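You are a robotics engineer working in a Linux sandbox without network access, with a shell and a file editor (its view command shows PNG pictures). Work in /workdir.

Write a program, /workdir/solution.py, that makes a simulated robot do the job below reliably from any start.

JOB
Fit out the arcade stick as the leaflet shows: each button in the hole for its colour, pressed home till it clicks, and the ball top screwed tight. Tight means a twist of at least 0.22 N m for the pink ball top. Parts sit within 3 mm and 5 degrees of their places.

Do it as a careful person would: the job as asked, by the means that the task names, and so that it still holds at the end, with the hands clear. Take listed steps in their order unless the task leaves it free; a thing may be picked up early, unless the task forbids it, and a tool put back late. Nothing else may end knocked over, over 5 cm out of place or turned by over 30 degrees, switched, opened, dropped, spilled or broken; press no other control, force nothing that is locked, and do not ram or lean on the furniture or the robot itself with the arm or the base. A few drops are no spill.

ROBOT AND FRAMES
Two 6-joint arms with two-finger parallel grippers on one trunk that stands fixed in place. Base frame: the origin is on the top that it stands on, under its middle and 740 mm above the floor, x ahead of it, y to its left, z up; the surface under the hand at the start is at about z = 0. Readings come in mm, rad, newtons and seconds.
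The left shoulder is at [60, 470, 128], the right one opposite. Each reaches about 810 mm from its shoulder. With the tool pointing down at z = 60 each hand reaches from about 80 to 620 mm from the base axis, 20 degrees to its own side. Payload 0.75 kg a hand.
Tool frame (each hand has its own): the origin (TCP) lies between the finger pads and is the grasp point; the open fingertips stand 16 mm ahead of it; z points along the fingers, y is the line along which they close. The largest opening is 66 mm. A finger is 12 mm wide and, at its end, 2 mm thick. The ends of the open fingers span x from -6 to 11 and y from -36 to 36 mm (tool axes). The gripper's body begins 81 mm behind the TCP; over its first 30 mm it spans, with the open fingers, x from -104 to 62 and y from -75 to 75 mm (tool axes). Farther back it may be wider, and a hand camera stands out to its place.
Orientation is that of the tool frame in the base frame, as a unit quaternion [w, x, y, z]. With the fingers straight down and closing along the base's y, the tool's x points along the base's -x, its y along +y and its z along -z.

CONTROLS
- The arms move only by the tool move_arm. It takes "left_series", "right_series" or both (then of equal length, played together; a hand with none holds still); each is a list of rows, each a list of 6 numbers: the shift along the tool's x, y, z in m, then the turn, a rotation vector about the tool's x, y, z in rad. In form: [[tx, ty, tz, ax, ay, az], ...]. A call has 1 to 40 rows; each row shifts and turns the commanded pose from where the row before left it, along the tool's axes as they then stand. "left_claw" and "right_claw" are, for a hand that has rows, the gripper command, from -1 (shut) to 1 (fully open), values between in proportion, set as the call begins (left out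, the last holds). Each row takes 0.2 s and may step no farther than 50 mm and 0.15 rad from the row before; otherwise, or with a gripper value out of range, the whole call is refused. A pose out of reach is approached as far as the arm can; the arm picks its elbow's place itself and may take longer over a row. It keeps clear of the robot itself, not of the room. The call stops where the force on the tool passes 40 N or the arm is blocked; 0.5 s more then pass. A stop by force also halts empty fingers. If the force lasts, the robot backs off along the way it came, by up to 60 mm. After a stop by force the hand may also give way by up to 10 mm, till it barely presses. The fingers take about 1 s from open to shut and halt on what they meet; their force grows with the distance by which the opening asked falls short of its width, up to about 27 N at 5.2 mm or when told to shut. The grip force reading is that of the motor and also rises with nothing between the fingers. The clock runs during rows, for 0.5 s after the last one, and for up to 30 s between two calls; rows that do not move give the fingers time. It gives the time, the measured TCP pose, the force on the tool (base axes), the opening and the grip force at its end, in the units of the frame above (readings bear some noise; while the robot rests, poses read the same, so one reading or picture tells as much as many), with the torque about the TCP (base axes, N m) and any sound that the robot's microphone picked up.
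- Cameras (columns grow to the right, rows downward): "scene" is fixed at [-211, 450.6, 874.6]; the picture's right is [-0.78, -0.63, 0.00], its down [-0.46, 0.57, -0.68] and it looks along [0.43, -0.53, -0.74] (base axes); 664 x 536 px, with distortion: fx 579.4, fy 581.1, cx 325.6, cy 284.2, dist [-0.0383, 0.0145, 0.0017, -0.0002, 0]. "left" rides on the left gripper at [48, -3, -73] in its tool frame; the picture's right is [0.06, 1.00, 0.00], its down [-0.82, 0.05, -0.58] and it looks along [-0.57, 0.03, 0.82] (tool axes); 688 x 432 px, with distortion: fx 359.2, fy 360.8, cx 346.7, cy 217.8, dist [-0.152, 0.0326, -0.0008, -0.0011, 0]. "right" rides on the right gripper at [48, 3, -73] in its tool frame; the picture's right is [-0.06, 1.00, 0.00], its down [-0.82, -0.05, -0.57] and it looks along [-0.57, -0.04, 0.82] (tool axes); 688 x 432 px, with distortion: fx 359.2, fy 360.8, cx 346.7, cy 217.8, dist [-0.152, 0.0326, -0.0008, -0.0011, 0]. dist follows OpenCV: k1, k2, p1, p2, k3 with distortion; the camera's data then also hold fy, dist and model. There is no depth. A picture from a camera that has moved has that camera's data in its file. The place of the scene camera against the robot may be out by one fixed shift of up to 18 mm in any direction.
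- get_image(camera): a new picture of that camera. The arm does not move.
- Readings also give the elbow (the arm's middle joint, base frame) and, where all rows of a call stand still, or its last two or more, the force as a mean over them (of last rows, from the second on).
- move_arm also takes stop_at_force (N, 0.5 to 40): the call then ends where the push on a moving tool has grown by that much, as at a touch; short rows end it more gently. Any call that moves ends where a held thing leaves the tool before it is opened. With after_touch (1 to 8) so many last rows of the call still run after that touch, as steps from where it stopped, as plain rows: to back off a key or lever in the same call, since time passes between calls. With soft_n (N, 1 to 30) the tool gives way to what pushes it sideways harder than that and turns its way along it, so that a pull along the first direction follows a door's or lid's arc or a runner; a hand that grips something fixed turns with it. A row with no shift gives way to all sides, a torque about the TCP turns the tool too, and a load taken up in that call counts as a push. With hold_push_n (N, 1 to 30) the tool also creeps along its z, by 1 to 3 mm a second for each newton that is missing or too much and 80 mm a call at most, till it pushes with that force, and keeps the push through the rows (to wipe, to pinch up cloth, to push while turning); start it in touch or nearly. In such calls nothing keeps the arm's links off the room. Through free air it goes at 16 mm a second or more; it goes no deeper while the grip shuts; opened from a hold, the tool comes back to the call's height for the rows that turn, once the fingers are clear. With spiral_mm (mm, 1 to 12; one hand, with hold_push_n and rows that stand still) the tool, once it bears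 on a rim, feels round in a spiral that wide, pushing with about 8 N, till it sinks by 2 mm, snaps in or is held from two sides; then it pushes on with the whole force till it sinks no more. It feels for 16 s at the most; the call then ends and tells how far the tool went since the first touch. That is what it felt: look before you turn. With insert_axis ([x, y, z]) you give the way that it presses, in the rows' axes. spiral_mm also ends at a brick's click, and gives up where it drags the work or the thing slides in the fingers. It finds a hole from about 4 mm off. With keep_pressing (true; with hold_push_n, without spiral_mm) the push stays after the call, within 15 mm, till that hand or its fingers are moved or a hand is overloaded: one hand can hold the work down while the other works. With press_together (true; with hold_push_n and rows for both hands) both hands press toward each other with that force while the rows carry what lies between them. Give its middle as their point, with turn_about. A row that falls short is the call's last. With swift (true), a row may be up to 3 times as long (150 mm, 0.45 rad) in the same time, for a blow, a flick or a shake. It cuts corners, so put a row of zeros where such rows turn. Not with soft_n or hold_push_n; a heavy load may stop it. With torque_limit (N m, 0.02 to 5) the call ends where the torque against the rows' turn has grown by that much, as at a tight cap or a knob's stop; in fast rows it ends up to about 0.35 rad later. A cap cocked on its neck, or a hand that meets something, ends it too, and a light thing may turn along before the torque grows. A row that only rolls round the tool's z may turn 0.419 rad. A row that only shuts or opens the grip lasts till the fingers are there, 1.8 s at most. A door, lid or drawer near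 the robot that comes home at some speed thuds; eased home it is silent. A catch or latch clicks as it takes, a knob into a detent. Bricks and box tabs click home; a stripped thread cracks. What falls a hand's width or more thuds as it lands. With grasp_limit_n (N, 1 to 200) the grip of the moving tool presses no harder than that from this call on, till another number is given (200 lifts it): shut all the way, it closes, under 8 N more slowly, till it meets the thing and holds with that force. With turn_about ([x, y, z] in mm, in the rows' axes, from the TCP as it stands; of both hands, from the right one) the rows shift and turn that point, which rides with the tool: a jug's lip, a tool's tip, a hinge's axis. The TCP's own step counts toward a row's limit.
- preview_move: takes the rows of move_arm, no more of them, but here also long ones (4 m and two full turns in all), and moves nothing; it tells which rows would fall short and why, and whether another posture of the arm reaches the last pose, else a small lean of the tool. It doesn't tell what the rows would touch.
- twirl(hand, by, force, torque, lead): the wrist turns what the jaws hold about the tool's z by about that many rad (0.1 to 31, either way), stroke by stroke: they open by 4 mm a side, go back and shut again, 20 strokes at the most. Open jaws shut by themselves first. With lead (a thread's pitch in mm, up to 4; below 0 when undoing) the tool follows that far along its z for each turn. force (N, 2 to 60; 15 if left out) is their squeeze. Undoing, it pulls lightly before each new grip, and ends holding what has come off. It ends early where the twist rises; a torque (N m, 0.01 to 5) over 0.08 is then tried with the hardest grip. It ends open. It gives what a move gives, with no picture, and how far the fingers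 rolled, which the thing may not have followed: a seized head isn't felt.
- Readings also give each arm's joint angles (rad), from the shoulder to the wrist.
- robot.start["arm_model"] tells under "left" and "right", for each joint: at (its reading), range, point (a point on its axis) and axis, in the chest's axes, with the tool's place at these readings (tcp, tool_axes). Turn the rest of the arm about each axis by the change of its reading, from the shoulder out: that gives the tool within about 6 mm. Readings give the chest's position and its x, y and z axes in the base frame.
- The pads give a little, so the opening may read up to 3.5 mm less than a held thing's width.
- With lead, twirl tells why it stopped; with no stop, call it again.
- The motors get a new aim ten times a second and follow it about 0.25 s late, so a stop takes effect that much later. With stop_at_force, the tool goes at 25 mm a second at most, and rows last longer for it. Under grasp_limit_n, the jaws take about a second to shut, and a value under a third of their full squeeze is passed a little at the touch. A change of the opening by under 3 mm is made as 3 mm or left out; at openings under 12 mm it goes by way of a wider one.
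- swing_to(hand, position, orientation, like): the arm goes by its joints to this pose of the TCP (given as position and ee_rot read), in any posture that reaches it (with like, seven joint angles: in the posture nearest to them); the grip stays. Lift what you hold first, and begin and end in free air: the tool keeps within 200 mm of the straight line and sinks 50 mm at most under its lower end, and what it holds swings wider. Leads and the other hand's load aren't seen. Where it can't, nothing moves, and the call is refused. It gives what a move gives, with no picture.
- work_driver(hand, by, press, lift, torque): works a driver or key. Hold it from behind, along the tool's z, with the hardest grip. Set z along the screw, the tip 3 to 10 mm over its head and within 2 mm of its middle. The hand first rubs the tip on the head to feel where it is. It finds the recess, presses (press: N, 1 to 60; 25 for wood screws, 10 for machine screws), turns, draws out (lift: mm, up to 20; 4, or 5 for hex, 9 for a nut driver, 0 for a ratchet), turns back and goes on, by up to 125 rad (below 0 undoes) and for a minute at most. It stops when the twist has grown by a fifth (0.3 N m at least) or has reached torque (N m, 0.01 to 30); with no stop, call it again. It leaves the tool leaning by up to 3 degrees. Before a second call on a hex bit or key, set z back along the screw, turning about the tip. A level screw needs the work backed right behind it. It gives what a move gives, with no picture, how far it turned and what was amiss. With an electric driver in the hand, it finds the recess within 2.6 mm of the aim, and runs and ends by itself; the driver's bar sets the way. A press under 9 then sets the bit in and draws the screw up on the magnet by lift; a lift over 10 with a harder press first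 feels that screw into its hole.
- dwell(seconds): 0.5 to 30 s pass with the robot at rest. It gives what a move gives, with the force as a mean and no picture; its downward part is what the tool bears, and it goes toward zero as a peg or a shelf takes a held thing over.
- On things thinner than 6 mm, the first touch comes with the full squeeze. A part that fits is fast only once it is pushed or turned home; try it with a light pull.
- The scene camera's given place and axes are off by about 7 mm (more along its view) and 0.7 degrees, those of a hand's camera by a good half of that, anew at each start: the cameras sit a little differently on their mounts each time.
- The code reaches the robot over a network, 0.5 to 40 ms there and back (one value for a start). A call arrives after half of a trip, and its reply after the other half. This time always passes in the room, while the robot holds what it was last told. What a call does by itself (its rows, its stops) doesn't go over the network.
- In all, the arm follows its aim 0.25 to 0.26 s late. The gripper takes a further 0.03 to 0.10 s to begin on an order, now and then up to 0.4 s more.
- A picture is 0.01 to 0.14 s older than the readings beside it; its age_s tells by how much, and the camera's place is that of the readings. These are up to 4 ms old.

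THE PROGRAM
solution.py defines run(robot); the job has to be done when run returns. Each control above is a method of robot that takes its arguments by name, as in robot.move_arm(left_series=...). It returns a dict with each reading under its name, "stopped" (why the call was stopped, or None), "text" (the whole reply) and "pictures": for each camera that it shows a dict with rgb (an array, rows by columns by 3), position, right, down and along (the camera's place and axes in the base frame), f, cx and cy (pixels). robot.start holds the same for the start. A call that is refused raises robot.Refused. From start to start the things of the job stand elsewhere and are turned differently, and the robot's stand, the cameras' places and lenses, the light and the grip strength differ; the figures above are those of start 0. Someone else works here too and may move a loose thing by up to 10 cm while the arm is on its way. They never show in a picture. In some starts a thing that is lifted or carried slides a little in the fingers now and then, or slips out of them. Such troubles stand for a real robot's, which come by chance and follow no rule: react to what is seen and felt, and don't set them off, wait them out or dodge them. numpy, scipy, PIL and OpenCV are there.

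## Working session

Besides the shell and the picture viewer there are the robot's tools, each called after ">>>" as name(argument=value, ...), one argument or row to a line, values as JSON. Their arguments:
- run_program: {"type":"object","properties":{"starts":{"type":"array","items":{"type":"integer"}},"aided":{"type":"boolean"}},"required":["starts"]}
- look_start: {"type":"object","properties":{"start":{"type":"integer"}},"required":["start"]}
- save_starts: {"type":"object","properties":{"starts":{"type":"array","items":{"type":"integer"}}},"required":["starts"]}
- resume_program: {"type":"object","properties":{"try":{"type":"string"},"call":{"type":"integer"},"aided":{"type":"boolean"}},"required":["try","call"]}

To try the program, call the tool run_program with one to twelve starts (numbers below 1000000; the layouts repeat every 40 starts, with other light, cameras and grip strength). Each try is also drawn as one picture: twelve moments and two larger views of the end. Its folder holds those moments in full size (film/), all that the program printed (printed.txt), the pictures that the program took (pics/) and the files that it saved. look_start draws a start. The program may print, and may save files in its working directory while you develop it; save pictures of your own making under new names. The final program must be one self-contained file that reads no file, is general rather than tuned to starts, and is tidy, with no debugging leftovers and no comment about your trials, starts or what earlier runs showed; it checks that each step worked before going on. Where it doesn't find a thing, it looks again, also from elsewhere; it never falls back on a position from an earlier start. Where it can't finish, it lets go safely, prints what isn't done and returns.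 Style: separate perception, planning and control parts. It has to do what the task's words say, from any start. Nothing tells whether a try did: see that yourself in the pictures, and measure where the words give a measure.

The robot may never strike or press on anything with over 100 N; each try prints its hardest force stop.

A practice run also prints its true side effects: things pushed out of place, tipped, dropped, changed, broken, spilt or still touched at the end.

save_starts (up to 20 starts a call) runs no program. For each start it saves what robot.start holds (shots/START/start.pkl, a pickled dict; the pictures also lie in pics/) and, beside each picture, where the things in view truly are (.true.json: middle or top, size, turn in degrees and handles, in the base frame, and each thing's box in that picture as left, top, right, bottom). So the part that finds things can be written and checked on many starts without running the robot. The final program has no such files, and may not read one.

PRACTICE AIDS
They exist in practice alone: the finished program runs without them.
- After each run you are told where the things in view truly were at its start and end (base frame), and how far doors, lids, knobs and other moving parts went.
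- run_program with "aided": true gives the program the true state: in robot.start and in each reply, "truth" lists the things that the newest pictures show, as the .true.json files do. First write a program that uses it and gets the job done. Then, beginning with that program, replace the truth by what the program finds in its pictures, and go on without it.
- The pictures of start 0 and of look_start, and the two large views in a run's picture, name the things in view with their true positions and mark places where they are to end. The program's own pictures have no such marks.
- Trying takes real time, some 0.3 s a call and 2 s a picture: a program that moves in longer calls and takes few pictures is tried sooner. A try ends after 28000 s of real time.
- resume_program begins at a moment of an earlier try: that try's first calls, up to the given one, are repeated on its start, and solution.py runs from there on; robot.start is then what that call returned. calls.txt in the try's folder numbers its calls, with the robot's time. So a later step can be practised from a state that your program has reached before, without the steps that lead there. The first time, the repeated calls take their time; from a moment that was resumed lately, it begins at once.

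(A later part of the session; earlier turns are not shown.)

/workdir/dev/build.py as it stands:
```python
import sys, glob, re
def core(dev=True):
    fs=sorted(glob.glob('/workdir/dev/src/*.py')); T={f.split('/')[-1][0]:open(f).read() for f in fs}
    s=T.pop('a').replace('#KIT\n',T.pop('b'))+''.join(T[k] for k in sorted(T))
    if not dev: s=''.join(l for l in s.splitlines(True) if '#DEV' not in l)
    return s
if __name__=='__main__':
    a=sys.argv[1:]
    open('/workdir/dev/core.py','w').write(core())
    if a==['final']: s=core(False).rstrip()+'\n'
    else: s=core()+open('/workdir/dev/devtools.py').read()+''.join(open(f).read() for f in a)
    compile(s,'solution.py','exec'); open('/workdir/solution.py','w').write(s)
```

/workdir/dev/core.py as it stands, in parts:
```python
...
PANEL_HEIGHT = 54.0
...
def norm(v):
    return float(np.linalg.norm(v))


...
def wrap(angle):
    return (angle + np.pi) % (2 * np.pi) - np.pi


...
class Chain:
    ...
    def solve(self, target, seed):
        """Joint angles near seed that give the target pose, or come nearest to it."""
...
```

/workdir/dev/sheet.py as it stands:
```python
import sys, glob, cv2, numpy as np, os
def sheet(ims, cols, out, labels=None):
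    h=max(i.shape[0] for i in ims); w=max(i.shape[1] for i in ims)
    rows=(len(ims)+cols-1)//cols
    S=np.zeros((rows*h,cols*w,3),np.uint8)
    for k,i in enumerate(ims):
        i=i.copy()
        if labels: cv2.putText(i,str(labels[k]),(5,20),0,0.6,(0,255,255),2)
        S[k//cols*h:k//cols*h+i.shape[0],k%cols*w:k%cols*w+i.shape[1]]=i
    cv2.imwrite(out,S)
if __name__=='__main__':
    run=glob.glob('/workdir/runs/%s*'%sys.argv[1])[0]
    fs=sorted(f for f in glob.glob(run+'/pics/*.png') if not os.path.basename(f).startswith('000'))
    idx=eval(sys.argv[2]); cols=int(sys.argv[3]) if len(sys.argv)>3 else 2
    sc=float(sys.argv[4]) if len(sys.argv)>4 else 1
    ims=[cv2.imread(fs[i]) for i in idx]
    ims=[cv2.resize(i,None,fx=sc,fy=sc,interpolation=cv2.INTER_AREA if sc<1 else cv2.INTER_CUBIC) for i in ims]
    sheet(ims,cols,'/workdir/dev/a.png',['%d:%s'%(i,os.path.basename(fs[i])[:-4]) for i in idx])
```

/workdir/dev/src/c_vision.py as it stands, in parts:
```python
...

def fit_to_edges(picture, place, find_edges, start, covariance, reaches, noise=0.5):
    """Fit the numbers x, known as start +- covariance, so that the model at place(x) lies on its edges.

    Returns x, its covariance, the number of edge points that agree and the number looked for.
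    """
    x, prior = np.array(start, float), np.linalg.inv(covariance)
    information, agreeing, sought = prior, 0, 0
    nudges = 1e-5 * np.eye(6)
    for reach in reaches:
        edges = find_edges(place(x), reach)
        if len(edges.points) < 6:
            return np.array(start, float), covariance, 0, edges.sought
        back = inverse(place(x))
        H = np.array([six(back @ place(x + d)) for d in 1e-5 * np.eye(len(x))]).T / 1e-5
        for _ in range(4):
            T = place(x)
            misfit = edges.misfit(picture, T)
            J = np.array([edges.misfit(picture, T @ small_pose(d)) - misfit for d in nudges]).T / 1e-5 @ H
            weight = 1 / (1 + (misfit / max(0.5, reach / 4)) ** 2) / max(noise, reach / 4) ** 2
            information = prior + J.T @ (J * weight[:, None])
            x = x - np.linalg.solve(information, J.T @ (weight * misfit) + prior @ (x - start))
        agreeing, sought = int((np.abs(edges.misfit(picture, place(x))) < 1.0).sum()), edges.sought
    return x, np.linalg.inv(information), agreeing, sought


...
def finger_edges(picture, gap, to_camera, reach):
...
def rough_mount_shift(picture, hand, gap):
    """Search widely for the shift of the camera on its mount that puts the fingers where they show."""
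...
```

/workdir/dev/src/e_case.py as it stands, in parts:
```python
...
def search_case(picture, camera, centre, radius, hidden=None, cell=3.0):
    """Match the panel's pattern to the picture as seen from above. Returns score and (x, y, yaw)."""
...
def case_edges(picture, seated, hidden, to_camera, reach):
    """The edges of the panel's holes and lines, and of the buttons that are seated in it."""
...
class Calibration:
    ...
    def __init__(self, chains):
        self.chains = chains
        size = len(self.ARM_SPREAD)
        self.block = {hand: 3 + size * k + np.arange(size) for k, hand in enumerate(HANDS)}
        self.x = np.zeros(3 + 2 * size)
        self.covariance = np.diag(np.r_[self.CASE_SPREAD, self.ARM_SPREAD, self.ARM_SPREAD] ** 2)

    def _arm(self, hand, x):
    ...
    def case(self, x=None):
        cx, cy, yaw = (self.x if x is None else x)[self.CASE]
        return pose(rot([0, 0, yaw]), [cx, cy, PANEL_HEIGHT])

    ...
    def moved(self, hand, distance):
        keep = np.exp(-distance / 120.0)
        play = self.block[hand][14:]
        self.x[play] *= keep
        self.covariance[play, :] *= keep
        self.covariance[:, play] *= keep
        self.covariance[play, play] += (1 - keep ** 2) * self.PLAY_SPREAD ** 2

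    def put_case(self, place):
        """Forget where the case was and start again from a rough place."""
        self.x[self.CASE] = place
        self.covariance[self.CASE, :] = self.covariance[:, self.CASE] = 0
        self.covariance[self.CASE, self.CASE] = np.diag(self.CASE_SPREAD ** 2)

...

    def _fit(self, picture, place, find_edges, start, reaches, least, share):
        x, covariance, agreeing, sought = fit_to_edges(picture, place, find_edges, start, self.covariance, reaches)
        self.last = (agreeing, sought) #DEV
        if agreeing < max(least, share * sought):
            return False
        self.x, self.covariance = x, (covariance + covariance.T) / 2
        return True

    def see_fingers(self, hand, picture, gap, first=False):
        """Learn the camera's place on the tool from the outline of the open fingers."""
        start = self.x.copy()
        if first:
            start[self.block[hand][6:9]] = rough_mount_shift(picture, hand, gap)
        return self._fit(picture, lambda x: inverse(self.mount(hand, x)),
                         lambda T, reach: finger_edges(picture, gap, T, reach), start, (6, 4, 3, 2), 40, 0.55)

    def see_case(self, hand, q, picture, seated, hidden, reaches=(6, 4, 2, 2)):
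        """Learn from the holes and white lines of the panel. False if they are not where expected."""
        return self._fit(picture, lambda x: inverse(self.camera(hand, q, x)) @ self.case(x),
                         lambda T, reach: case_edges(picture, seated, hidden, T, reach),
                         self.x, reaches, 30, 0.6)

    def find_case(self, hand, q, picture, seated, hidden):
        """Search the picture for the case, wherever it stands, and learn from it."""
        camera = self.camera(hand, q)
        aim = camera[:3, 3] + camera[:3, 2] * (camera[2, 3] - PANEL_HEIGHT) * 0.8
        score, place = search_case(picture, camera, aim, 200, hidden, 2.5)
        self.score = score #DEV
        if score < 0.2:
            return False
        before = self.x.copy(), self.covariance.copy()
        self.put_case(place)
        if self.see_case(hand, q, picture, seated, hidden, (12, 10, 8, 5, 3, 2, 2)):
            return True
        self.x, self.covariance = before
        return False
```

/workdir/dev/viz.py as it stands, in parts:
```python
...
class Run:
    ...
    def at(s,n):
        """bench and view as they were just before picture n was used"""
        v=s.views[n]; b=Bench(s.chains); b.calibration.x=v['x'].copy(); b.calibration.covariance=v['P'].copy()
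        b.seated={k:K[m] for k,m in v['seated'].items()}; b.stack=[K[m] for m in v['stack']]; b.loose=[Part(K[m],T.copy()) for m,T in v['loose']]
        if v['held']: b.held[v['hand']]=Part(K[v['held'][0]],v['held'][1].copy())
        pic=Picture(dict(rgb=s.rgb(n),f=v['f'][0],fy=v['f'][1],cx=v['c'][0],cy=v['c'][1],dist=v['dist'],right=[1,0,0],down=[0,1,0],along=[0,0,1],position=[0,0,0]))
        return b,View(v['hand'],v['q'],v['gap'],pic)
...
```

```bash
cd /workdir && cut -c1-230 runs/020_start6/printed.txt | sed -n '40,62p;138,225p'
```

```text
[73 136s] line up [ 0.18  1.03 -0.05] tilt 0.2 in hand [ 2.28 -0.25 31.18] [-0.17  0.67] q 0.96 (120, 126)
[75 138s] line up [-0.15  0.55 -0.22] tilt 0.1 in hand [ 2.26 -0.23 31.2 ] [-0.13  0.64] q 0.95 (121, 127)
[77 142s] sunk [ 0.39  0.27 -5.24] tilt 2.1 in hand [ 1.67 -0.17 31.15] [1.53 0.47] q 0.89 (72, 115) [ 6.3 -8.2 -0.4]
[81 146s] fitted small white button q 0.89 (array([-0.42,  0.32,  1.7 ]), np.float64(0.0))
[83 149s] over button [-0.45 -0.62  5.2 ]
[84 150s]    << heard: snap
[84 150s] press 12 [-0.59 -0.1  -0.4 ] [ 0.4 -1.5 12.9] 1
[85 152s] ROUTE red button 3 right 0.0 None
[87 156s] hover red button [ 315.3 -385.8    4. ] q0.91 moved [ 0.97 -0.45 -0.5 ]
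[88 158s] down [-0.21  0.17 -0.81]
[89 160s] gripped 31.9
[94 173s] case [290.96 -62.92   0.26] 0.41781195998191833 (247, 247)
Trying again: the case is not where it was
[98 180s] set down [ 0.6   0.25 -0.09]
[100 183s] ROUTE red button 3 right 0.0 None
[102 188s] hover red button [ 220.1 -364.6    3.5] q0.88 moved [-0.64 -0.18 -1.3 ]
[103 191s] down [ 0.13  0.3  -0.45]
[104 192s] gripped 31.5
[106 197s] line up [-0.68 -1.15 43.51] tilt 0.3 in hand [ 1.64 -0.15 30.84] [0.15 0.21] q 0.94 (283, 294)
[110 203s] line up [-0.3   0.11  0.44] tilt 0.4 in hand [ 1.73 -0.06 30.59] [0.17 0.02] q 0.96 (220, 241)
[112 207s] sunk [-0.38 -0.34 -6.6 ] tilt 0.4 in hand [ 1.74 -0.11 30.57] [0.16 0.15] q 0.95 (209, 231) [-0.6 -2.1  1.2]
[116 211s] fitted red button q 0.87 (array([-0.12,  0.08,  1.66]), np.float64(0.0))
[118 214s] over button [ 0.76 -0.46  5.39]
[254 445s] sunk [ 0.14 -0.47 -6.25] tilt 1.1 in hand [ 1.64 -0.18 29.33] [0.89 0.31] q 0.91 (126, 144) [-3.2 -4.2  0.2]
[258 450s] fitted green button q 0.93 (array([-0.14,  0.24,  1.04]), np.float64(0.0))
[260 453s] over button [0.08 0.45 5.38]
[261 454s]    << heard: snap
[261 454s] press 12 [-0.23 -0.66 -0.22] [ 0.1  0.3 16.4] 1
[262 456s] ROUTE shaft sleeve None left 20.0 None
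[265 466s] hover shaft sleeve [357.4 186.2   0.3] q1.00 moved [-0.94  2.35 -0.17]
[266 468s] down [-0.36  1.01 -0.47]
[267 469s] gripped 12.0
[271 477s] case [305.04 -49.99   0.28] 0.37181392312049866 (193, 203)
Trying again: the case is not where it was
[275 485s] set down [-0.12  0.16 -2.97]
[277 488s] ROUTE shaft sleeve None right 0.0 None
[282 502s] case [290.77 -63.45   0.26] 0.5175034403800964 (436, 472)
Trying again: the case is not where it was
[282 502s] ROUTE shaft sleeve None right 0.0 None
[284 507s] hover shaft sleeve [198.1 -26.4  54.3] q0.94 moved [-1.04  4.42  0.3 ]
[285 509s] down [ 0.68 -0.6  -0.56]
[286 510s] gripped 11.8
[288 514s] line up [ 0.93  1.17 12.35] tilt 0.5 in hand [ 2.27 -0.16 26.98] [-0.81  0.4 ] q 1.00 (209, 219)
[292 519s] line up [ 0.17 -0.35  0.84] tilt 0.4 in hand [ 2.26 -0.17 27.04] [-0.9   0.48] q 1.00 (168, 182)
[294 524s] sunk [ 0.07  0.03 -4.68] tilt 0.8 in hand [ 2.25 -0.14 27.06] [-0.76  0.31] q 0.85 (125, 143) [-2.5 -5.  -0.8]
[298 529s] fitted shaft sleeve q 0.70 None
[298 529s] ROUTE dust washer None left 10.0 None
[300 534s] hover dust washer [351.1 264.4  11.6] q1.00 moved [-3.92  7.55 -4.9 ]
[302 536s] hover dust washer [350.9 264.5  11.6] q0.98 moved [-0.11  0.07  0.07]
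[303 538s] down [-0.81  0.72 -0.59]
[304 539s] gripped 36.5
[309 553s] case [304.26 -50.05   0.28] 0.3837527930736542 (255, 262)
Trying again: the case is not where it was
[313 560s] set down [-0.34 -1.03  3.7 ]
[315 562s] ROUTE dust washer None right 0.0 None
[320 577s] case [290.6  -63.52   0.26] 0.4915028512477875 (429, 468)
Trying again: the case is not where it was
[320 577s] ROUTE dust washer None right 0.0 None
[322 582s] hover dust washer [209.6 -27.9  53.4] q1.00 moved [ 0.83  1.61 -0.57]
[324 586s] down [-0.27 -0.51 -3.3 ]
[325 588s] gripped 34.0
[327 591s] line up [ 1.55  0.62 23.43] tilt 0.3 in hand [ 1.93 -0.15 16.28] [-0.69  0.28] q 0.97 (194, 211)
[331 597s] line up [-0.44 -1.25  0.96] tilt 0.9 in hand [ 2.11 -0.1  15.79] [-1.41 -0.11] q 1.00 (142, 160)
[333 599s] line up [ 0.09 -0.73  0.2 ] tilt 0.3 in hand [ 2.22 -0.09 15.56] [-1.75  0.09] q 1.00 (137, 157)
[335 604s] sunk [-0.07 -1.82 -6.31] tilt 0.5 in hand [ 2.35 -0.11 15.51] [-1.95 -0.11] q 0.86 (140, 161) [-0.2  0.2  2.3]
[339 609s] fitted dust washer q 0.87 (array([-0.07, -1.32, -0.46]), np.float64(0.0))
[339 609s] ROUTE ball top None left 0.0 [228.01 -22.88  54.  ]
[341 613s] hover ball top [344.  340.3  -0.2] q1.00 moved [-5.66  5.83 -2.35]
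[343 615s] hover ball top [344.  340.4  -0.5] q1.00 moved [-0.05  0.07 -0.27]
[344 617s] down [-0.8   0.9  -1.43]
[345 619s] again [-0.73  0.74 -0.47]
[346 620s] gripped 33.1
[351 634s] case [303.98 -49.7    0.28] 0.34602224826812744 (174, 182)
Trying again: the case is not where it was
[355 641s] set down [-0.37 -0.28  0.27]
[357 644s] ROUTE ball top None right 0.0 None
[362 658s] case [290.53 -62.91   0.26] 0.4924507439136505 (428, 465)
Trying again: the case is not where it was
[362 658s] ROUTE ball top None right 0.0 None
[364 663s] hover ball top [227.8 -22.5  53.8] q1.00 moved [ 0.03  0.55 -0.15]
[365 665s] down [ 0.03 -1.    0.58]
[366 666s] gripped 33.1
[368 670s] line up [ 1.1   0.24 12.29] tilt 0.4 in hand [-0.98 -0.01 20.99] [ 0.21 -0.04] q 0.98 (190, 205)
[372 675s] line up [-0.31 -0.52 -0.03] tilt 0.3 in hand [-0.91  0.   20.91] [ 0.21 -0.04] q 0.98 (156, 172)
[374 679s] sunk [ 0.06  0.11 -4.17] tilt 0.3 in hand [-1.57 -0.08 20.44] [ 0.21 -0.04] q 0.98 (145, 161) [0.2 1.9 6.9]
[377 683s] stroke -0.00 -> 2.58 height 30.4 off [-0.33  0.46 -1.79] gap 33.4 0.07 None
[382 693s] stroke -2.50 -> 2.58 height 29.6 off [-0.23 -0.05 -1.09] gap 33.4 0.01 None
[387 703s] stroke -2.49 -> 2.58 height 28.8 off [-0.33  0.66  0.12] gap 33.2 0.06 None
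[392 713s] stroke -2.49 -> 2.59 height 28.0 off [-0.63 -0.05  0.72] gap 33.4 0.04 None
[397 722s] stroke -2.49 -> 2.59 height 27.2 off [-0.33  0.06  1.04] gap 33.4 0.01 None
[402 732s] stroke -2.50 -> 2.59 height 26.4 off [-0.33 -0.44  1.16] gap 33.6 0.08 None
[408 743s] stroke -2.49 -> 2.58 height 25.6 off [-0.25 -0.24 -0.64] gap 33.4 0.02 None
[413 753s]    << stopped in row 13 (right hand): the torque grew by the amount asked; the commanded pose is now the measured one
[413 753s] stroke -2.49 -> 2.58 height 24.8 off [-0.24 -0.24  0.37] gap 33.4 -0.08 stopped in row 13 (right hand): the torque grew by the amount asked; the commanded pose is now the measured one
[417 761s]    << stopped in row 6 (right hand): the torque grew by the amount asked; the commanded pose is now the measured one
[417 761s] tighten 0.23392960345632519 -0.1 33.1 stopped in row 6 (right hand): the torque grew by the amount asked; the commanded pose is now the measured one
   truth pink ball top [209.0, -91.0, 95.0] in case [-85.91  -6.11  41.  ] [79.0, 112.0] tilt 0 yaw -168.0
   truth pink ball top [209.0, -91.0, 95.0] in case [-85.91  -6.11  41.  ] [79.0, 112.0] tilt 0 yaw -168.0
[422 763s] loosen 0.22925271951830295 -0.38
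[423 764s] loosen 0.19469003990664868 -0.31
[424 765s] loosen 0.16673700022575266 -0.35
[425 765s] loosen 0.13951325950260562 -0.29
[426 766s] loosen 0.10018512991411033 -0.27
[427 767s] loosen 0.07200273058717688 -0.29
[428 768s] loosen 0.029304929436118066 -0.12
[429 768s] loosen 0.007767658217001205 -0.2
[430 769s] loosen -0.020027154197441277 -0.18
[431 770s] loosen -0.05540785010482008 -0.18
   truth pink ball top [209.0, -91.0, 95.0] in case [-85.91  -6.11  41.  ] [79.0, 112.0] tilt 0 yaw -152.0
[435 773s] fitted ball top q 0.91 (array([-0.2 , -0.01,  0.33]), np.float64(0.0))
   truth arcade stick case [289.0, -60.0, 44.0] in case [ -0.44   4.17 -10.  ] [0.0, 89.0] tilt 0 yaw 16.0
```

```bash
cd /workdir && cut -c1-250 runs/020_start6/printed.txt | sed -n '1,39p' | grep -v survey; echo; cut -c1-250 runs/020_start0/printed.txt | sed -n '1,44p' | grep -v survey; python3 - <<'E'
import pickle,numpy as np
np.set_printoptions(precision=3,suppress=True,linewidth=200)
L=pickle.load(open('runs/020_start1/log.pkl','rb'))
for i in range(373,398):
    n,k,r=L['calls'][i]
    if n!='move_arm': print(i+1,n); continue
    rows=np.array(k['left_series'])
    print(i+1,len(rows),(rows.sum(0)*[1000,1000,1000,1,1,1]).round(2)[[0,1,2,5]],r['left_position'],r['left_joint angles'][6],r['left_contact_force'],r['left_ft_torque'][2],r['left_finger_gap'],r['left_grasp_force'])
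E
```

```text
[2 5s] case [289.33 -63.65   0.26] 0.5426897406578064 (358, 358)
[4 9s] cal (398, 398)
[6 14s] cal (372, 373)
[12 26s] case [303.45 -48.2    0.32] 0.6228969693183899 (465, 465)
[14 30s] cal (390, 390)
[16 35s] cal (377, 377)
[20 44s] ROUTE small white button 0 left 0.0 None
[22 49s] hover small white button [248.7 329.4   4. ] q0.89 moved [ 0.54 -0.06 -1.71]
[23 51s] down [-0.28 -0.2  -1.22]
[24 52s] gripped 25.8
[26 58s] line up [-1.11  1.18 40.98] tilt 0.5 in hand [ 2.5   0.02 31.78] [-0.15 -0.03] q 0.93 (238, 240)
[29 64s]   missed by [-0.5   0.82 -1.5 ]
[31 66s] line up [ 0.37  0.25 -0.59] tilt 0.1 in hand [ 2.47 -0.   31.84] [-0.03  0.03] q 0.96 (192, 192)
[33 69s] sunk [ 0.03  0.17 -6.76] tilt 0.6 in hand [ 2.19 -0.09 31.87] [0.68 0.22] q 0.95 (184, 184) [ 1.1 -1.6  1.8]
[37 73s] fitted small white button q 0.88 (array([-0.13,  0.34,  1.83]), np.float64(0.0))
[39 76s] over button [-0.16 -0.15  4.39]
[40 77s]    << heard: snap
[40 77s] press 12 [-0.52  0.15 -0.86] [ 1.8 -5.4 19.6] 1
[43 84s] ROUTE small orange button 1 left 0.0 None
[45 89s] hover small orange button [259.  178.2   4.4] q0.94 moved [ 0.36 -3.13 -1.1 ]
[46 91s] down [0.24 0.07 0.22]
[47 93s] gripped 25.6
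[49 97s] line up [-1.16 -0.88 43.78] tilt 0.1 in hand [ 2.36 -0.   31.23] [0.05 0.01] q 0.95 (234, 237)
[53 103s] line up [-0.02 -0.19  1.02] tilt 0.2 in hand [ 2.37 -0.03 31.26] [-0.02  0.03] q 0.96 (175, 183)
[55 107s] sunk [-0.15  0.3  -7.78] tilt 0.5 in hand [ 2.2  -0.1  31.32] [0.36 0.23] q 0.98 (159, 162) [ 0.  -0.2  2.1]
[59 110s] fitted small orange button q 1.00 (array([-0.09,  0.16,  1.95]), np.float64(0.0))
[61 113s] over button [-0.64 -0.32  4.88]
[62 115s]    << heard: snap
[62 115s] press 12 [-0.97  0.   -0.51] [ 1.6 -3.1 18.1] 1
[63 116s] ROUTE small white button 2 left 0.0 None
[65 122s] hover small white button [253.6 254.8   2.9] q0.88 moved [-1.7  -1.17 -3.03]
[66 124s] down [-0.19 -0.65 -0.56]
[67 125s] gripped 25.8
[69 130s] line up [-0.6  -0.29 43.44] tilt 0.5 in hand [ 2.3  -0.26 31.11] [-0.16  0.68] q 0.95 (199, 204)

[2 5s] case [284.77 -55.41  -1.57] 0.49874621629714966 (278, 278)
[4 9s] cal (341, 347)
[6 14s] cal (292, 292)
[12 27s] case [272.67 -58.74  -1.64] 0.6364691257476807 (486, 486)
[14 31s] cal (312, 312)
[16 37s] cal (385, 386)
[20 46s] ROUTE small white button 0 left 20.0 None
[22 51s] hover small white button [211.2 265.6   6.3] q0.96 moved [ 2.44  1.11 -0.51]
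[23 54s] down [-1.01  1.09 -0.24]
[24 56s] again [-0.07  0.7  -0.82]
[25 57s] gripped 25.9
[28 64s] line up [ 0.07 -1.98 40.23] tilt 0.8 in hand [ 9.16  0.07 31.68] [-18.79  -0.26] q 0.97 (183, 183)
[32 70s] line up [-0.77  0.26 -0.63] tilt 0.6 in hand [ 9.26  0.31 31.53] [-18.86  -0.8 ] q 1.00 (141, 147)
[34 74s] sunk [-0.02 -0.03 -8.47] tilt 1.4 in hand [ 8.72  0.14 31.8 ] [-17.25  -0.37] q 0.98 (135, 137) [ 3.3 -9.  -0.6]
[38 78s] fitted small white button q 0.97 (array([-0.39, -0.35,  1.57]), np.float64(0.1))
[40 81s] over button [-0.23 -0.45  5.51]
[41 82s]    << heard: snap
[41 82s] press 12 [ 0.01 -0.26  1.21] [ 3.  -5.4 15.4] 1
[42 84s] ROUTE small orange button 1 left 0.0 [322.37  -9.43  54.  ]
[44 90s] hover small orange button [196.1 190.5   6.4] q0.93 moved [ 2.73 -0.83 -0.55]
[45 92s] down [-0.43 -0.63 -0.58]
[46 93s] gripped 25.8
[50 102s] set down [1.17 0.43 0.5 ]
[52 104s] ROUTE small orange button 1 right 0.0 None
[57 117s] case [285.86 -55.02  -1.58] 0.5149127840995789 (320, 325)
Trying again: the case is not where it was
[57 117s] ROUTE small orange button 1 right 0.0 None
[59 121s] hover small orange button [331.7  -6.3  54.7] q0.96 moved [0.19 0.09 0.66]
[60 123s] down [ 0.4  -0.53  0.19]
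[61 124s] gripped 25.9
[63 128s] line up [-0.46  0.23 43.8 ] tilt 0.6 in hand [ 2.73 -0.09 30.87] [-0.13  0.11] q 0.97 (178, 180)
[67 134s] line up [-0.51 -0.12  1.29] tilt 0.2 in hand [ 2.78 -0.07 30.72] [-0.15  0.06] q 0.97 (116, 123)
[69 138s] sunk [ 0.94 -0.5  -7.15] tilt 2.3 in hand [ 3.71 -0.15 30.66] [-2.46  0.23] q 1.00 (93, 104) [ 0.2 -2.6 -0.3]
[73 142s] fitted small orange button q 0.95 (array([ 0.34, -0.26,  1.69]), np.float64(0.0))
[75 145s] over button [-1.14  0.28  7.08]
[76 146s]    << heard: snap
[76 146s] press 12 [-1.25 -0.63 -0.82] [ 1.1  1.1 17.9] 1
[77 147s] ROUTE small white button 2 left 0.0 [330.59  -4.29  54.  ]
[79 152s] hover small white button [226.4 337.6   7.3] q0.88 moved [1.38 0.13 1.79]
[80 154s] down [-0.6   1.37 -0.27]
374 1 [0 0 0 0] [248.4, -32.9, 110.0] -2.517 [-1.3, 1.3, -1.1] -0.01 43.5 0.2
375 13 [ 0.    0.    0.   -5.09] [248.5, -33.3, 110.2] 2.56 [-0.9, 0.8, -0.5] 0.01 43.5 0.1
376 7 [-2.3   1.8  16.1   0.02] [247.6, -33.0, 104.4] 2.56 [-0.2, 0.6, 2.4] -0.09 43.5 0.0
377 1 [  0.7  -1.5 -15.6   0. ] [247.7, -32.9, 104.4] 2.56 [-2.2, 2.9, -2.9] 0.03 43.5 0.0
378 1 [0 0 0 0] [247.7, -33.0, 104.6] 2.559 [-1.8, 1.2, 0.1] 0.01 33.5 10.3
379 13 [0.   0.   0.   5.08] [248.6, -33.1, 104.5] -2.471 [0.1, -1.8, 0.5] -0.14 33.7 10.0
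380 1 [0 0 0 0] [248.6, -33.1, 104.4] -2.464 [0.3, -2.4, 1.4] -0.02 43.6 0.1
381 13 [ 0.    0.    0.   -5.04] [248.4, -32.8, 104.6] 2.581 [-1.1, 3.9, -1.7] -0.01 43.6 0.0
382 1 [0 0 0 0] [248.1, -32.8, 104.6] 2.581 [-0.5, 0.9, 0.4] -0.01 33.5 21.9
383 25 [0.  0.  0.  1.2] [246.3, -34.2, 104.3] 1.82 [0.1, -0.5, 1.7] -0.13 33.0 21.9
384 get_image
385 1 [0 0 0 0] [246.3, -34.1, 104.3] 1.833 [1.4, -2.8, 2.0] -0.06 43.0 0.0
386 1 [0 0 0 0] [246.4, -34.2, 104.3] 1.833 [1.2, -1.4, 1.4] 0.05 32.9 21.9
387 get_image
388 1 [ 0.    0.    0.   -0.03] [246.3, -34.3, 104.3] 1.841 [1.9, -4.2, 1.9] -0.2 32.9 21.7
389 1 [ 0.    0.    0.   -0.03] [246.1, -34.5, 104.3] 1.866 [0.8, -4.2, 3.1] -0.23 32.8 22.0
390 1 [ 0.    0.    0.   -0.03] [245.7, -34.9, 104.4] 1.901 [1.7, -5.0, 3.8] -0.28 32.7 22.1
391 1 [ 0.    0.    0.   -0.03] [245.5, -35.0, 104.4] 1.927 [-0.7, 1.9, -1.8] -0.3 32.7 22.2
392 1 [ 0.    0.    0.   -0.03] [245.0, -35.4, 104.2] 1.963 [0.5, -0.1, -1.4] -0.2 32.7 22.2
393 1 [ 0.    0.    0.   -0.03] [244.8, -35.8, 104.2] 1.997 [-3.1, 5.9, -1.9] -0.16 32.5 22.1
394 1 [ 0.    0.    0.   -0.03] [244.7, -36.5, 104.4] 2.025 [1.5, -3.0, 0.2] -0.26 32.3 21.9
395 1 [ 0.    0.    0.   -0.03] [244.5, -36.9, 104.4] 2.053 [0.5, -4.8, -0.5] -0.29 32.2 21.8
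396 1 [ 0.    0.    0.   -0.03] [244.3, -37.1, 104.4] 2.086 [1.5, -5.6, 0.0] -0.31 32.1 21.9
397 1 [ 0.    0.    0.   -0.03] [244.2, -37.4, 104.4] 2.108 [3.0, -9.9, -0.3] -0.32 32.0 22.1
398 get_image
```

```bash
cd /workdir && for s in 0 1 6 8; do echo "== $s"; python3 - <<E
import re,numpy as np
L=open('runs/020_start$s/printed.txt').read().split('\n')
first=False
out=[]
for l in L:
    if 'ROUTE' in l: r=l.split('ROUTE')[1][:34]; first=True
    if 'line up' in l and first:
        first=False; out.append(r.strip()[:24]+l.split('in hand')[1].split('(')[0])
    if 'hover' in l:
        m=np.array(l.split('moved')[1].strip(' []').split(),float)
        if np.linalg.norm(m[:2])>12: out.append('MOVED '+l[:100])
    if 'fitted' in l and ('None' in l or float(l.split(' q ')[1][:4])<0.8): out.append(l[:100])
    if 'sunk' in l and float(l.split('[')[2].split(']')[0].split()[2])>-3: out.append('BLOCKED '+l[:100])
    if ' press ' in l and ' 12 ' not in l: out.append(l[:100])
print('\n'.join(o for o in out))
E
done | cut -c1-130 | awk 'NR<=48'
```

```text
== 0
small white button 0 lef [ 9.16  0.07 31.68] [-18.79  -0.26] q 0.97 
small orange button 1 ri [ 2.73 -0.09 30.87] [-0.13  0.11] q 0.97 
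small white button 2 rig [ 2.56  0.01 28.78] [-0.34 -0.1 ] q 0.90 
red button 3 right 0.0 N [ 2.76 -0.24 31.13] [0.17 0.55] q 0.88 
yellow button 4 right 0. [ 3.39 -0.03 31.06] [0.48 0.  ] q 0.89 
green button 5 right 0.0 [ 2.6  -0.06 30.29] [0.34 0.01] q 0.93 
blue button 6 right 0.0  [ 3.24 -0.14 30.71] [0.07 0.26] q 0.89 
yellow button 7 right 0. [ 3.49 -0.15 30.76] [-0.17  0.27] q 0.90 
blue button 8 right 0.0  [ 2.81 -0.25 29.29] [0.26 0.61] q 0.87 
red button 9 right 0.0 N [ 2.55 -0.15 30.6 ] [0.08 0.41] q 0.90 
green button 10 right 0. [ 3.1  -0.08 30.99] [0.21 0.2 ] q 0.89 
shaft sleeve None left 0 [ 2.28 -0.16 27.07] [0.66 0.56] q 1.00 
[307 541s] fitted shaft sleeve q 0.83 None
dust washer None left 0. [ 4.81 -0.01 12.61] [-1.92  0.47] q 0.94 
ball top None left 0.0 N [ 0.6  -0.06 22.23] [-0.13 -0.07] q 1.00 
== 1
small white button 0 rig [ 3.45 -0.04 32.01] [-0.26  0.03] q 0.90 
small orange button 1 ri [10.03 -0.33 30.25] [-19.29   0.84] q 0.97 
small white button 2 rig [ 3.2  -0.18 30.53] [-0.19  0.4 ] q 0.93 
red button 3 right 0.0 N [ 2.06 -0.22 32.49] [-0.18  0.43] q 0.92 
yellow button 4 right 0. [ 4.08  0.11 31.05] [-0.06 -0.37] q 0.91 
green button 5 right 0.0 [ 3.01 -0.03 31.81] [ 0.03 -0.07] q 0.91 
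blue button 6 right 0.0  [ 2.33  0.16 31.03] [ 0.19 -0.56] q 0.93 
yellow button 7 right 0. [ 2.75 -0.11 31.49] [-0.27  0.17] q 0.87 
blue button 8 right 0.0  [ 2.41 -0.06 31.02] [ 0.25 -0.04] q 0.88 
red button 9 right 0.0 N [ 3.04  0.02 31.26] [-0.32 -0.14] q 0.87 
green button 10 right 0. [ 2.82 -0.12 32.25] [-0.18  0.2 ] q 0.92 
shaft sleeve None left 0 [ 1.96 -0.02 27.28] [ 0.49 -0.06] q 0.98 
[306 536s] fitted shaft sleeve q 0.82 None
dust washer None left 0. [ 2.85  0.03 14.39] [0.08 0.27] q 0.96 
ball top None left 0.0 N [-1.28  0.09 22.6 ] [-0.12  0.13] q 0.96 
== 6
small white button 0 lef [ 2.5   0.02 31.78] [-0.15 -0.03] q 0.93 
small orange button 1 le [ 2.36 -0.   31.23] [0.05 0.01] q 0.95 
small white button 2 lef [ 2.3  -0.26 31.11] [-0.16  0.68] q 0.95 
red button 3 right 0.0 N [ 1.64 -0.15 30.84] [0.15 0.21] q 0.94 
yellow button 4 right 0. [ 2.6   0.01 31.03] [-0.36 -0.14] q 0.92 
green button 5 right 0.0 [ 1.9  -0.06 31.38] [-0.26  0.02] q 0.95 
blue button 6 right 0.0  [ 1.9  -0.04 30.91] [-0.06 -0.05] q 0.96 
yellow button 7 right 0. [ 2.78  0.   30.32] [-0.09 -0.16] q 0.93 
blue button 8 right 0.0  [ 2.19  0.01 30.32] [-0.01 -0.19] q 0.94 
red button 9 right 0.0 N [ 1.84 -0.04 30.16] [-0.14 -0.01] q 0.97 
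green button 10 right 0. [ 1.89 -0.14 29.57] [0.08 0.21] q 0.93 
shaft sleeve None right  [ 2.27 -0.16 26.98] [-0.81  0.4 ] q 1.00 
[298 529s] fitted shaft sleeve q 0.70 None
dust washer None right 0 [ 1.93 -0.15 16.28] [-0.69  0.28] q 0.97 
ball top None right 0.0  [-0.98 -0.01 20.99] [ 0.21 -0.04] q 0.98 
```

```bash
cd /workdir && python3 - <<'E'
import re
def sub(path, old, new):
    s=open(path).read(); assert s.count(old)==1,(path,old,s.count(old)); open(path,'w').write(s.replace(old,new))
# --- vision: separate guess from prior
p='dev/src/c_vision.py'
sub(p,'''def fit_to_edges(picture, place, find_edges, start, covariance, reaches, noise=0.5):
    """Fit the numbers x, known as start +- covariance, so that the model at place(x) lies on its edges.
''','''def fit_to_edges(picture, place, find_edges, start, covariance, reaches, guess=None, noise=0.5):
    """Fit the numbers x, known as start +- covariance, so that the model at place(x) lies on its edges.
''')
sub(p,"    x, prior = np.array(start, float), np.linalg.inv(covariance)\n","    x, prior = np.array(start if guess is None else guess, float), np.linalg.inv(covariance)\n")
p='dev/src/e_case.py'
sub(p,'''        self.covariance = np.diag(np.r_[self.CASE_SPREAD, self.ARM_SPREAD, self.ARM_SPREAD] ** 2)
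''','''        self.x[self.CASE] = 280, 0, 0
        self.covariance = np.diag(np.r_[20 * self.CASE_SPREAD, self.ARM_SPREAD, self.ARM_SPREAD] ** 2)
''')
sub(p,'''    def put_case(self, place):
        """Forget where the case was and start again from a rough place."""
        self.x[self.CASE] = place
''','''    def _put_case(self, x, y, yaw):
        """Forget where the case was and start again from a rough place."""
        self.x[self.CASE] = x, y, self.x[2] + wrap(yaw - self.x[2])
''')
sub(p,'''    def _fit(self, picture, place, find_edges, start, reaches, least, share):
        x, covariance, agreeing, sought = fit_to_edges(picture, place, find_edges, start, self.covariance, reaches)
''','''    def _fit(self, picture, place, find_edges, guess, reaches, least, share):
        x, covariance, agreeing, sought = fit_to_edges(picture, place, find_edges, self.x, self.covariance, reaches,
                                                       guess)
''')
sub(p,'''        start = self.x.copy()
        if first:
            start[self.block[hand][6:9]] = rough_mount_shift(picture, hand, gap)
''','''        guess = self.x.copy()
        if first:
            guess[self.block[hand][6:9]] = rough_mount_shift(picture, hand, gap)
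''')
sub(p,"lambda T, reach: finger_edges(picture, gap, T, reach), start, (6, 4, 3, 2), 40, 0.55)","lambda T, reach: finger_edges(picture, gap, T, reach), guess, (6, 4, 3, 2), 40, 0.55)")
sub(p,"hidden, reaches=(6, 4, 2, 2)):","hidden, reaches, guess=None):")
sub(p,'''                         lambda T, reach: case_edges(picture, seated, hidden, T, reach),
                         self.x, reaches, 30, 0.6)
''','''                         lambda T, reach: case_edges(picture, seated, hidden, T, reach), guess, reaches, 30, 0.6)
''')
s=open(p).read(); i=s.index("    def find_case(")
s=s[:i]+'''    def find_case(self, hand, q, picture, seated, hidden):
        """Search the picture for the case. It counts as moved only where the arm's errors cannot explain its place."""
        camera = self.camera(hand, q)
        aim = camera[:3, 3] + camera[:3, 2] * (camera[2, 3] - PANEL_HEIGHT) * 0.8
        score, place = search_case(picture, camera, aim, 200, hidden, 2.5)
        self.score = score #DEV
        if score < 0.2:
            return False
        before = self.x.copy(), self.covariance.copy()
        self._put_case(*place)
        found = self.see_case(hand, q, picture, seated, hidden, (12, 10, 8, 5, 3, 2, 2))
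        moved, (self.x, self.covariance) = (self.x, self.covariance), before
        if found:
            still = self.see_case(hand, q, picture, seated, hidden, (4, 4, 3, 2, 2), moved[0])
            change = self.x - before[0]
            self.score = (score, still, change @ np.linalg.solve(before[1], change)) #DEV
            if not still or change @ np.linalg.solve(before[1], change) > 30:
                self.x, self.covariance = moved
        return found


'''
open(p,'w').write(s)
E
cat > /tmp/t_a.py <<'E'
import sys; sys.path.insert(0,'/workdir/dev')
from viz import *
for run in ('020_start0','020_start1','020_start6','020_start8'):
    R=Run(run)
    for n in (2,12):
        b,v=R.at(n); c=b.calibration; x0=c.x[:3].copy()
        if n==2: c.covariance[:3,:3]*=400
        print(run,n,v.hand,b.find_case(v),c.score,x0,c.x[:3],c.last)
E
python3 dev/build.py >/dev/null; python3 /tmp/t_a.py
```

```text
020_start0 2 right True (0.49874621629714966, True, np.float64(2.1660095721454895)) [280.   0.   0.] [285.94 -56.19  -1.58] (278, 278)
020_start0 12 left True (0.6364691257476807, True, np.float64(3.8986248141103204)) [286.13 -54.44  -1.57] [285.02 -54.12  -1.57] (486, 486)Traceback (most recent call last):
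  File "/tmp/t_a.py", line 8, in <module>
    print(run,n,v.hand,b.find_case(v),c.score,x0,c.x[:3],c.last)
                                                         ^^^^^^
AttributeError: 'Calibration' object has no attribute 'last'
```

```bash
cd /workdir && sed -i 's/c.x\[:3\],c.last)/c.x[:3],getattr(c,"last",0))/' /tmp/t_a.py && python3 /tmp/t_a.py; head -8 runs/020_start1/printed.txt | cut -c1-200; python3 dev/viz.py 020_start1 "[2,4]" 2
```

```text
020_start0 2 right True (0.49874621629714966, True, np.float64(2.1660095721454895)) [280.   0.   0.] [285.94 -56.19  -1.58] (278, 278)
020_start0 12 left True (0.6364691257476807, True, np.float64(3.8986248141103204)) [286.13 -54.44  -1.57] [285.02 -54.12  -1.57] (486, 486)
020_start1 2 right False 0.18427760899066925 [280.   0.   0.] [280.   0.   0.] 0
020_start1 12 right False 0.1423153430223465 [ 255.73 -114.42   -1.6 ] [ 255.73 -114.42   -1.6 ] 0
020_start6 2 right True (0.5426897406578064, True, np.float64(0.2389737860111245)) [280.   0.   0.] [290.39 -64.34   0.25] (358, 358)
020_start6 12 left True (0.6228969693183899, True, np.float64(8.623467316479278)) [291.09 -62.62   0.26] [285.12 -58.     0.28] (465, 465)
020_start8 2 right True (0.459611177444458, True, np.float64(3.6969263501893392)) [280.   0.   0.] [229.49 -56.03  -2.95] (274, 275)
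020_start8 12 left True (0.6354326605796814, True, np.float64(1.3739103311605123)) [233.33 -58.05  -2.91] [237.04 -60.06  -2.92] (437, 441)
[4 8s] case [ 255.56 -116.5    -1.58] 0.2997819185256958 (233, 236)
[6 12s] cal (333, 341)
[8 17s] cal (296, 296)
[10 20s] survey right [ 330.  -352.5  210. ] [red button [ 297.7 -384.7    4. ] q1.00, yellow button [ 302.3 -475.2    5. ] q0.96, blue button [ 376.  -324.5    5.5] q0.94, green button [ 300.7 -325.3
[12 23s] survey right [ 190.  -352.5  210. ] [blue button [ 376.6 -325.1    2.9] q1.00, red button [ 227.2 -402.5    2.5] q0.96, green button [ 377.  -400.4    3.4] q0.96, red button [ 296.9 -384.9   
[14 29s] case [ 253.65 -114.17   -1.63] 0.6714152693748474 (510, 510)
[16 33s] cal (188, 189)
[18 38s] cal (353, 354)
```

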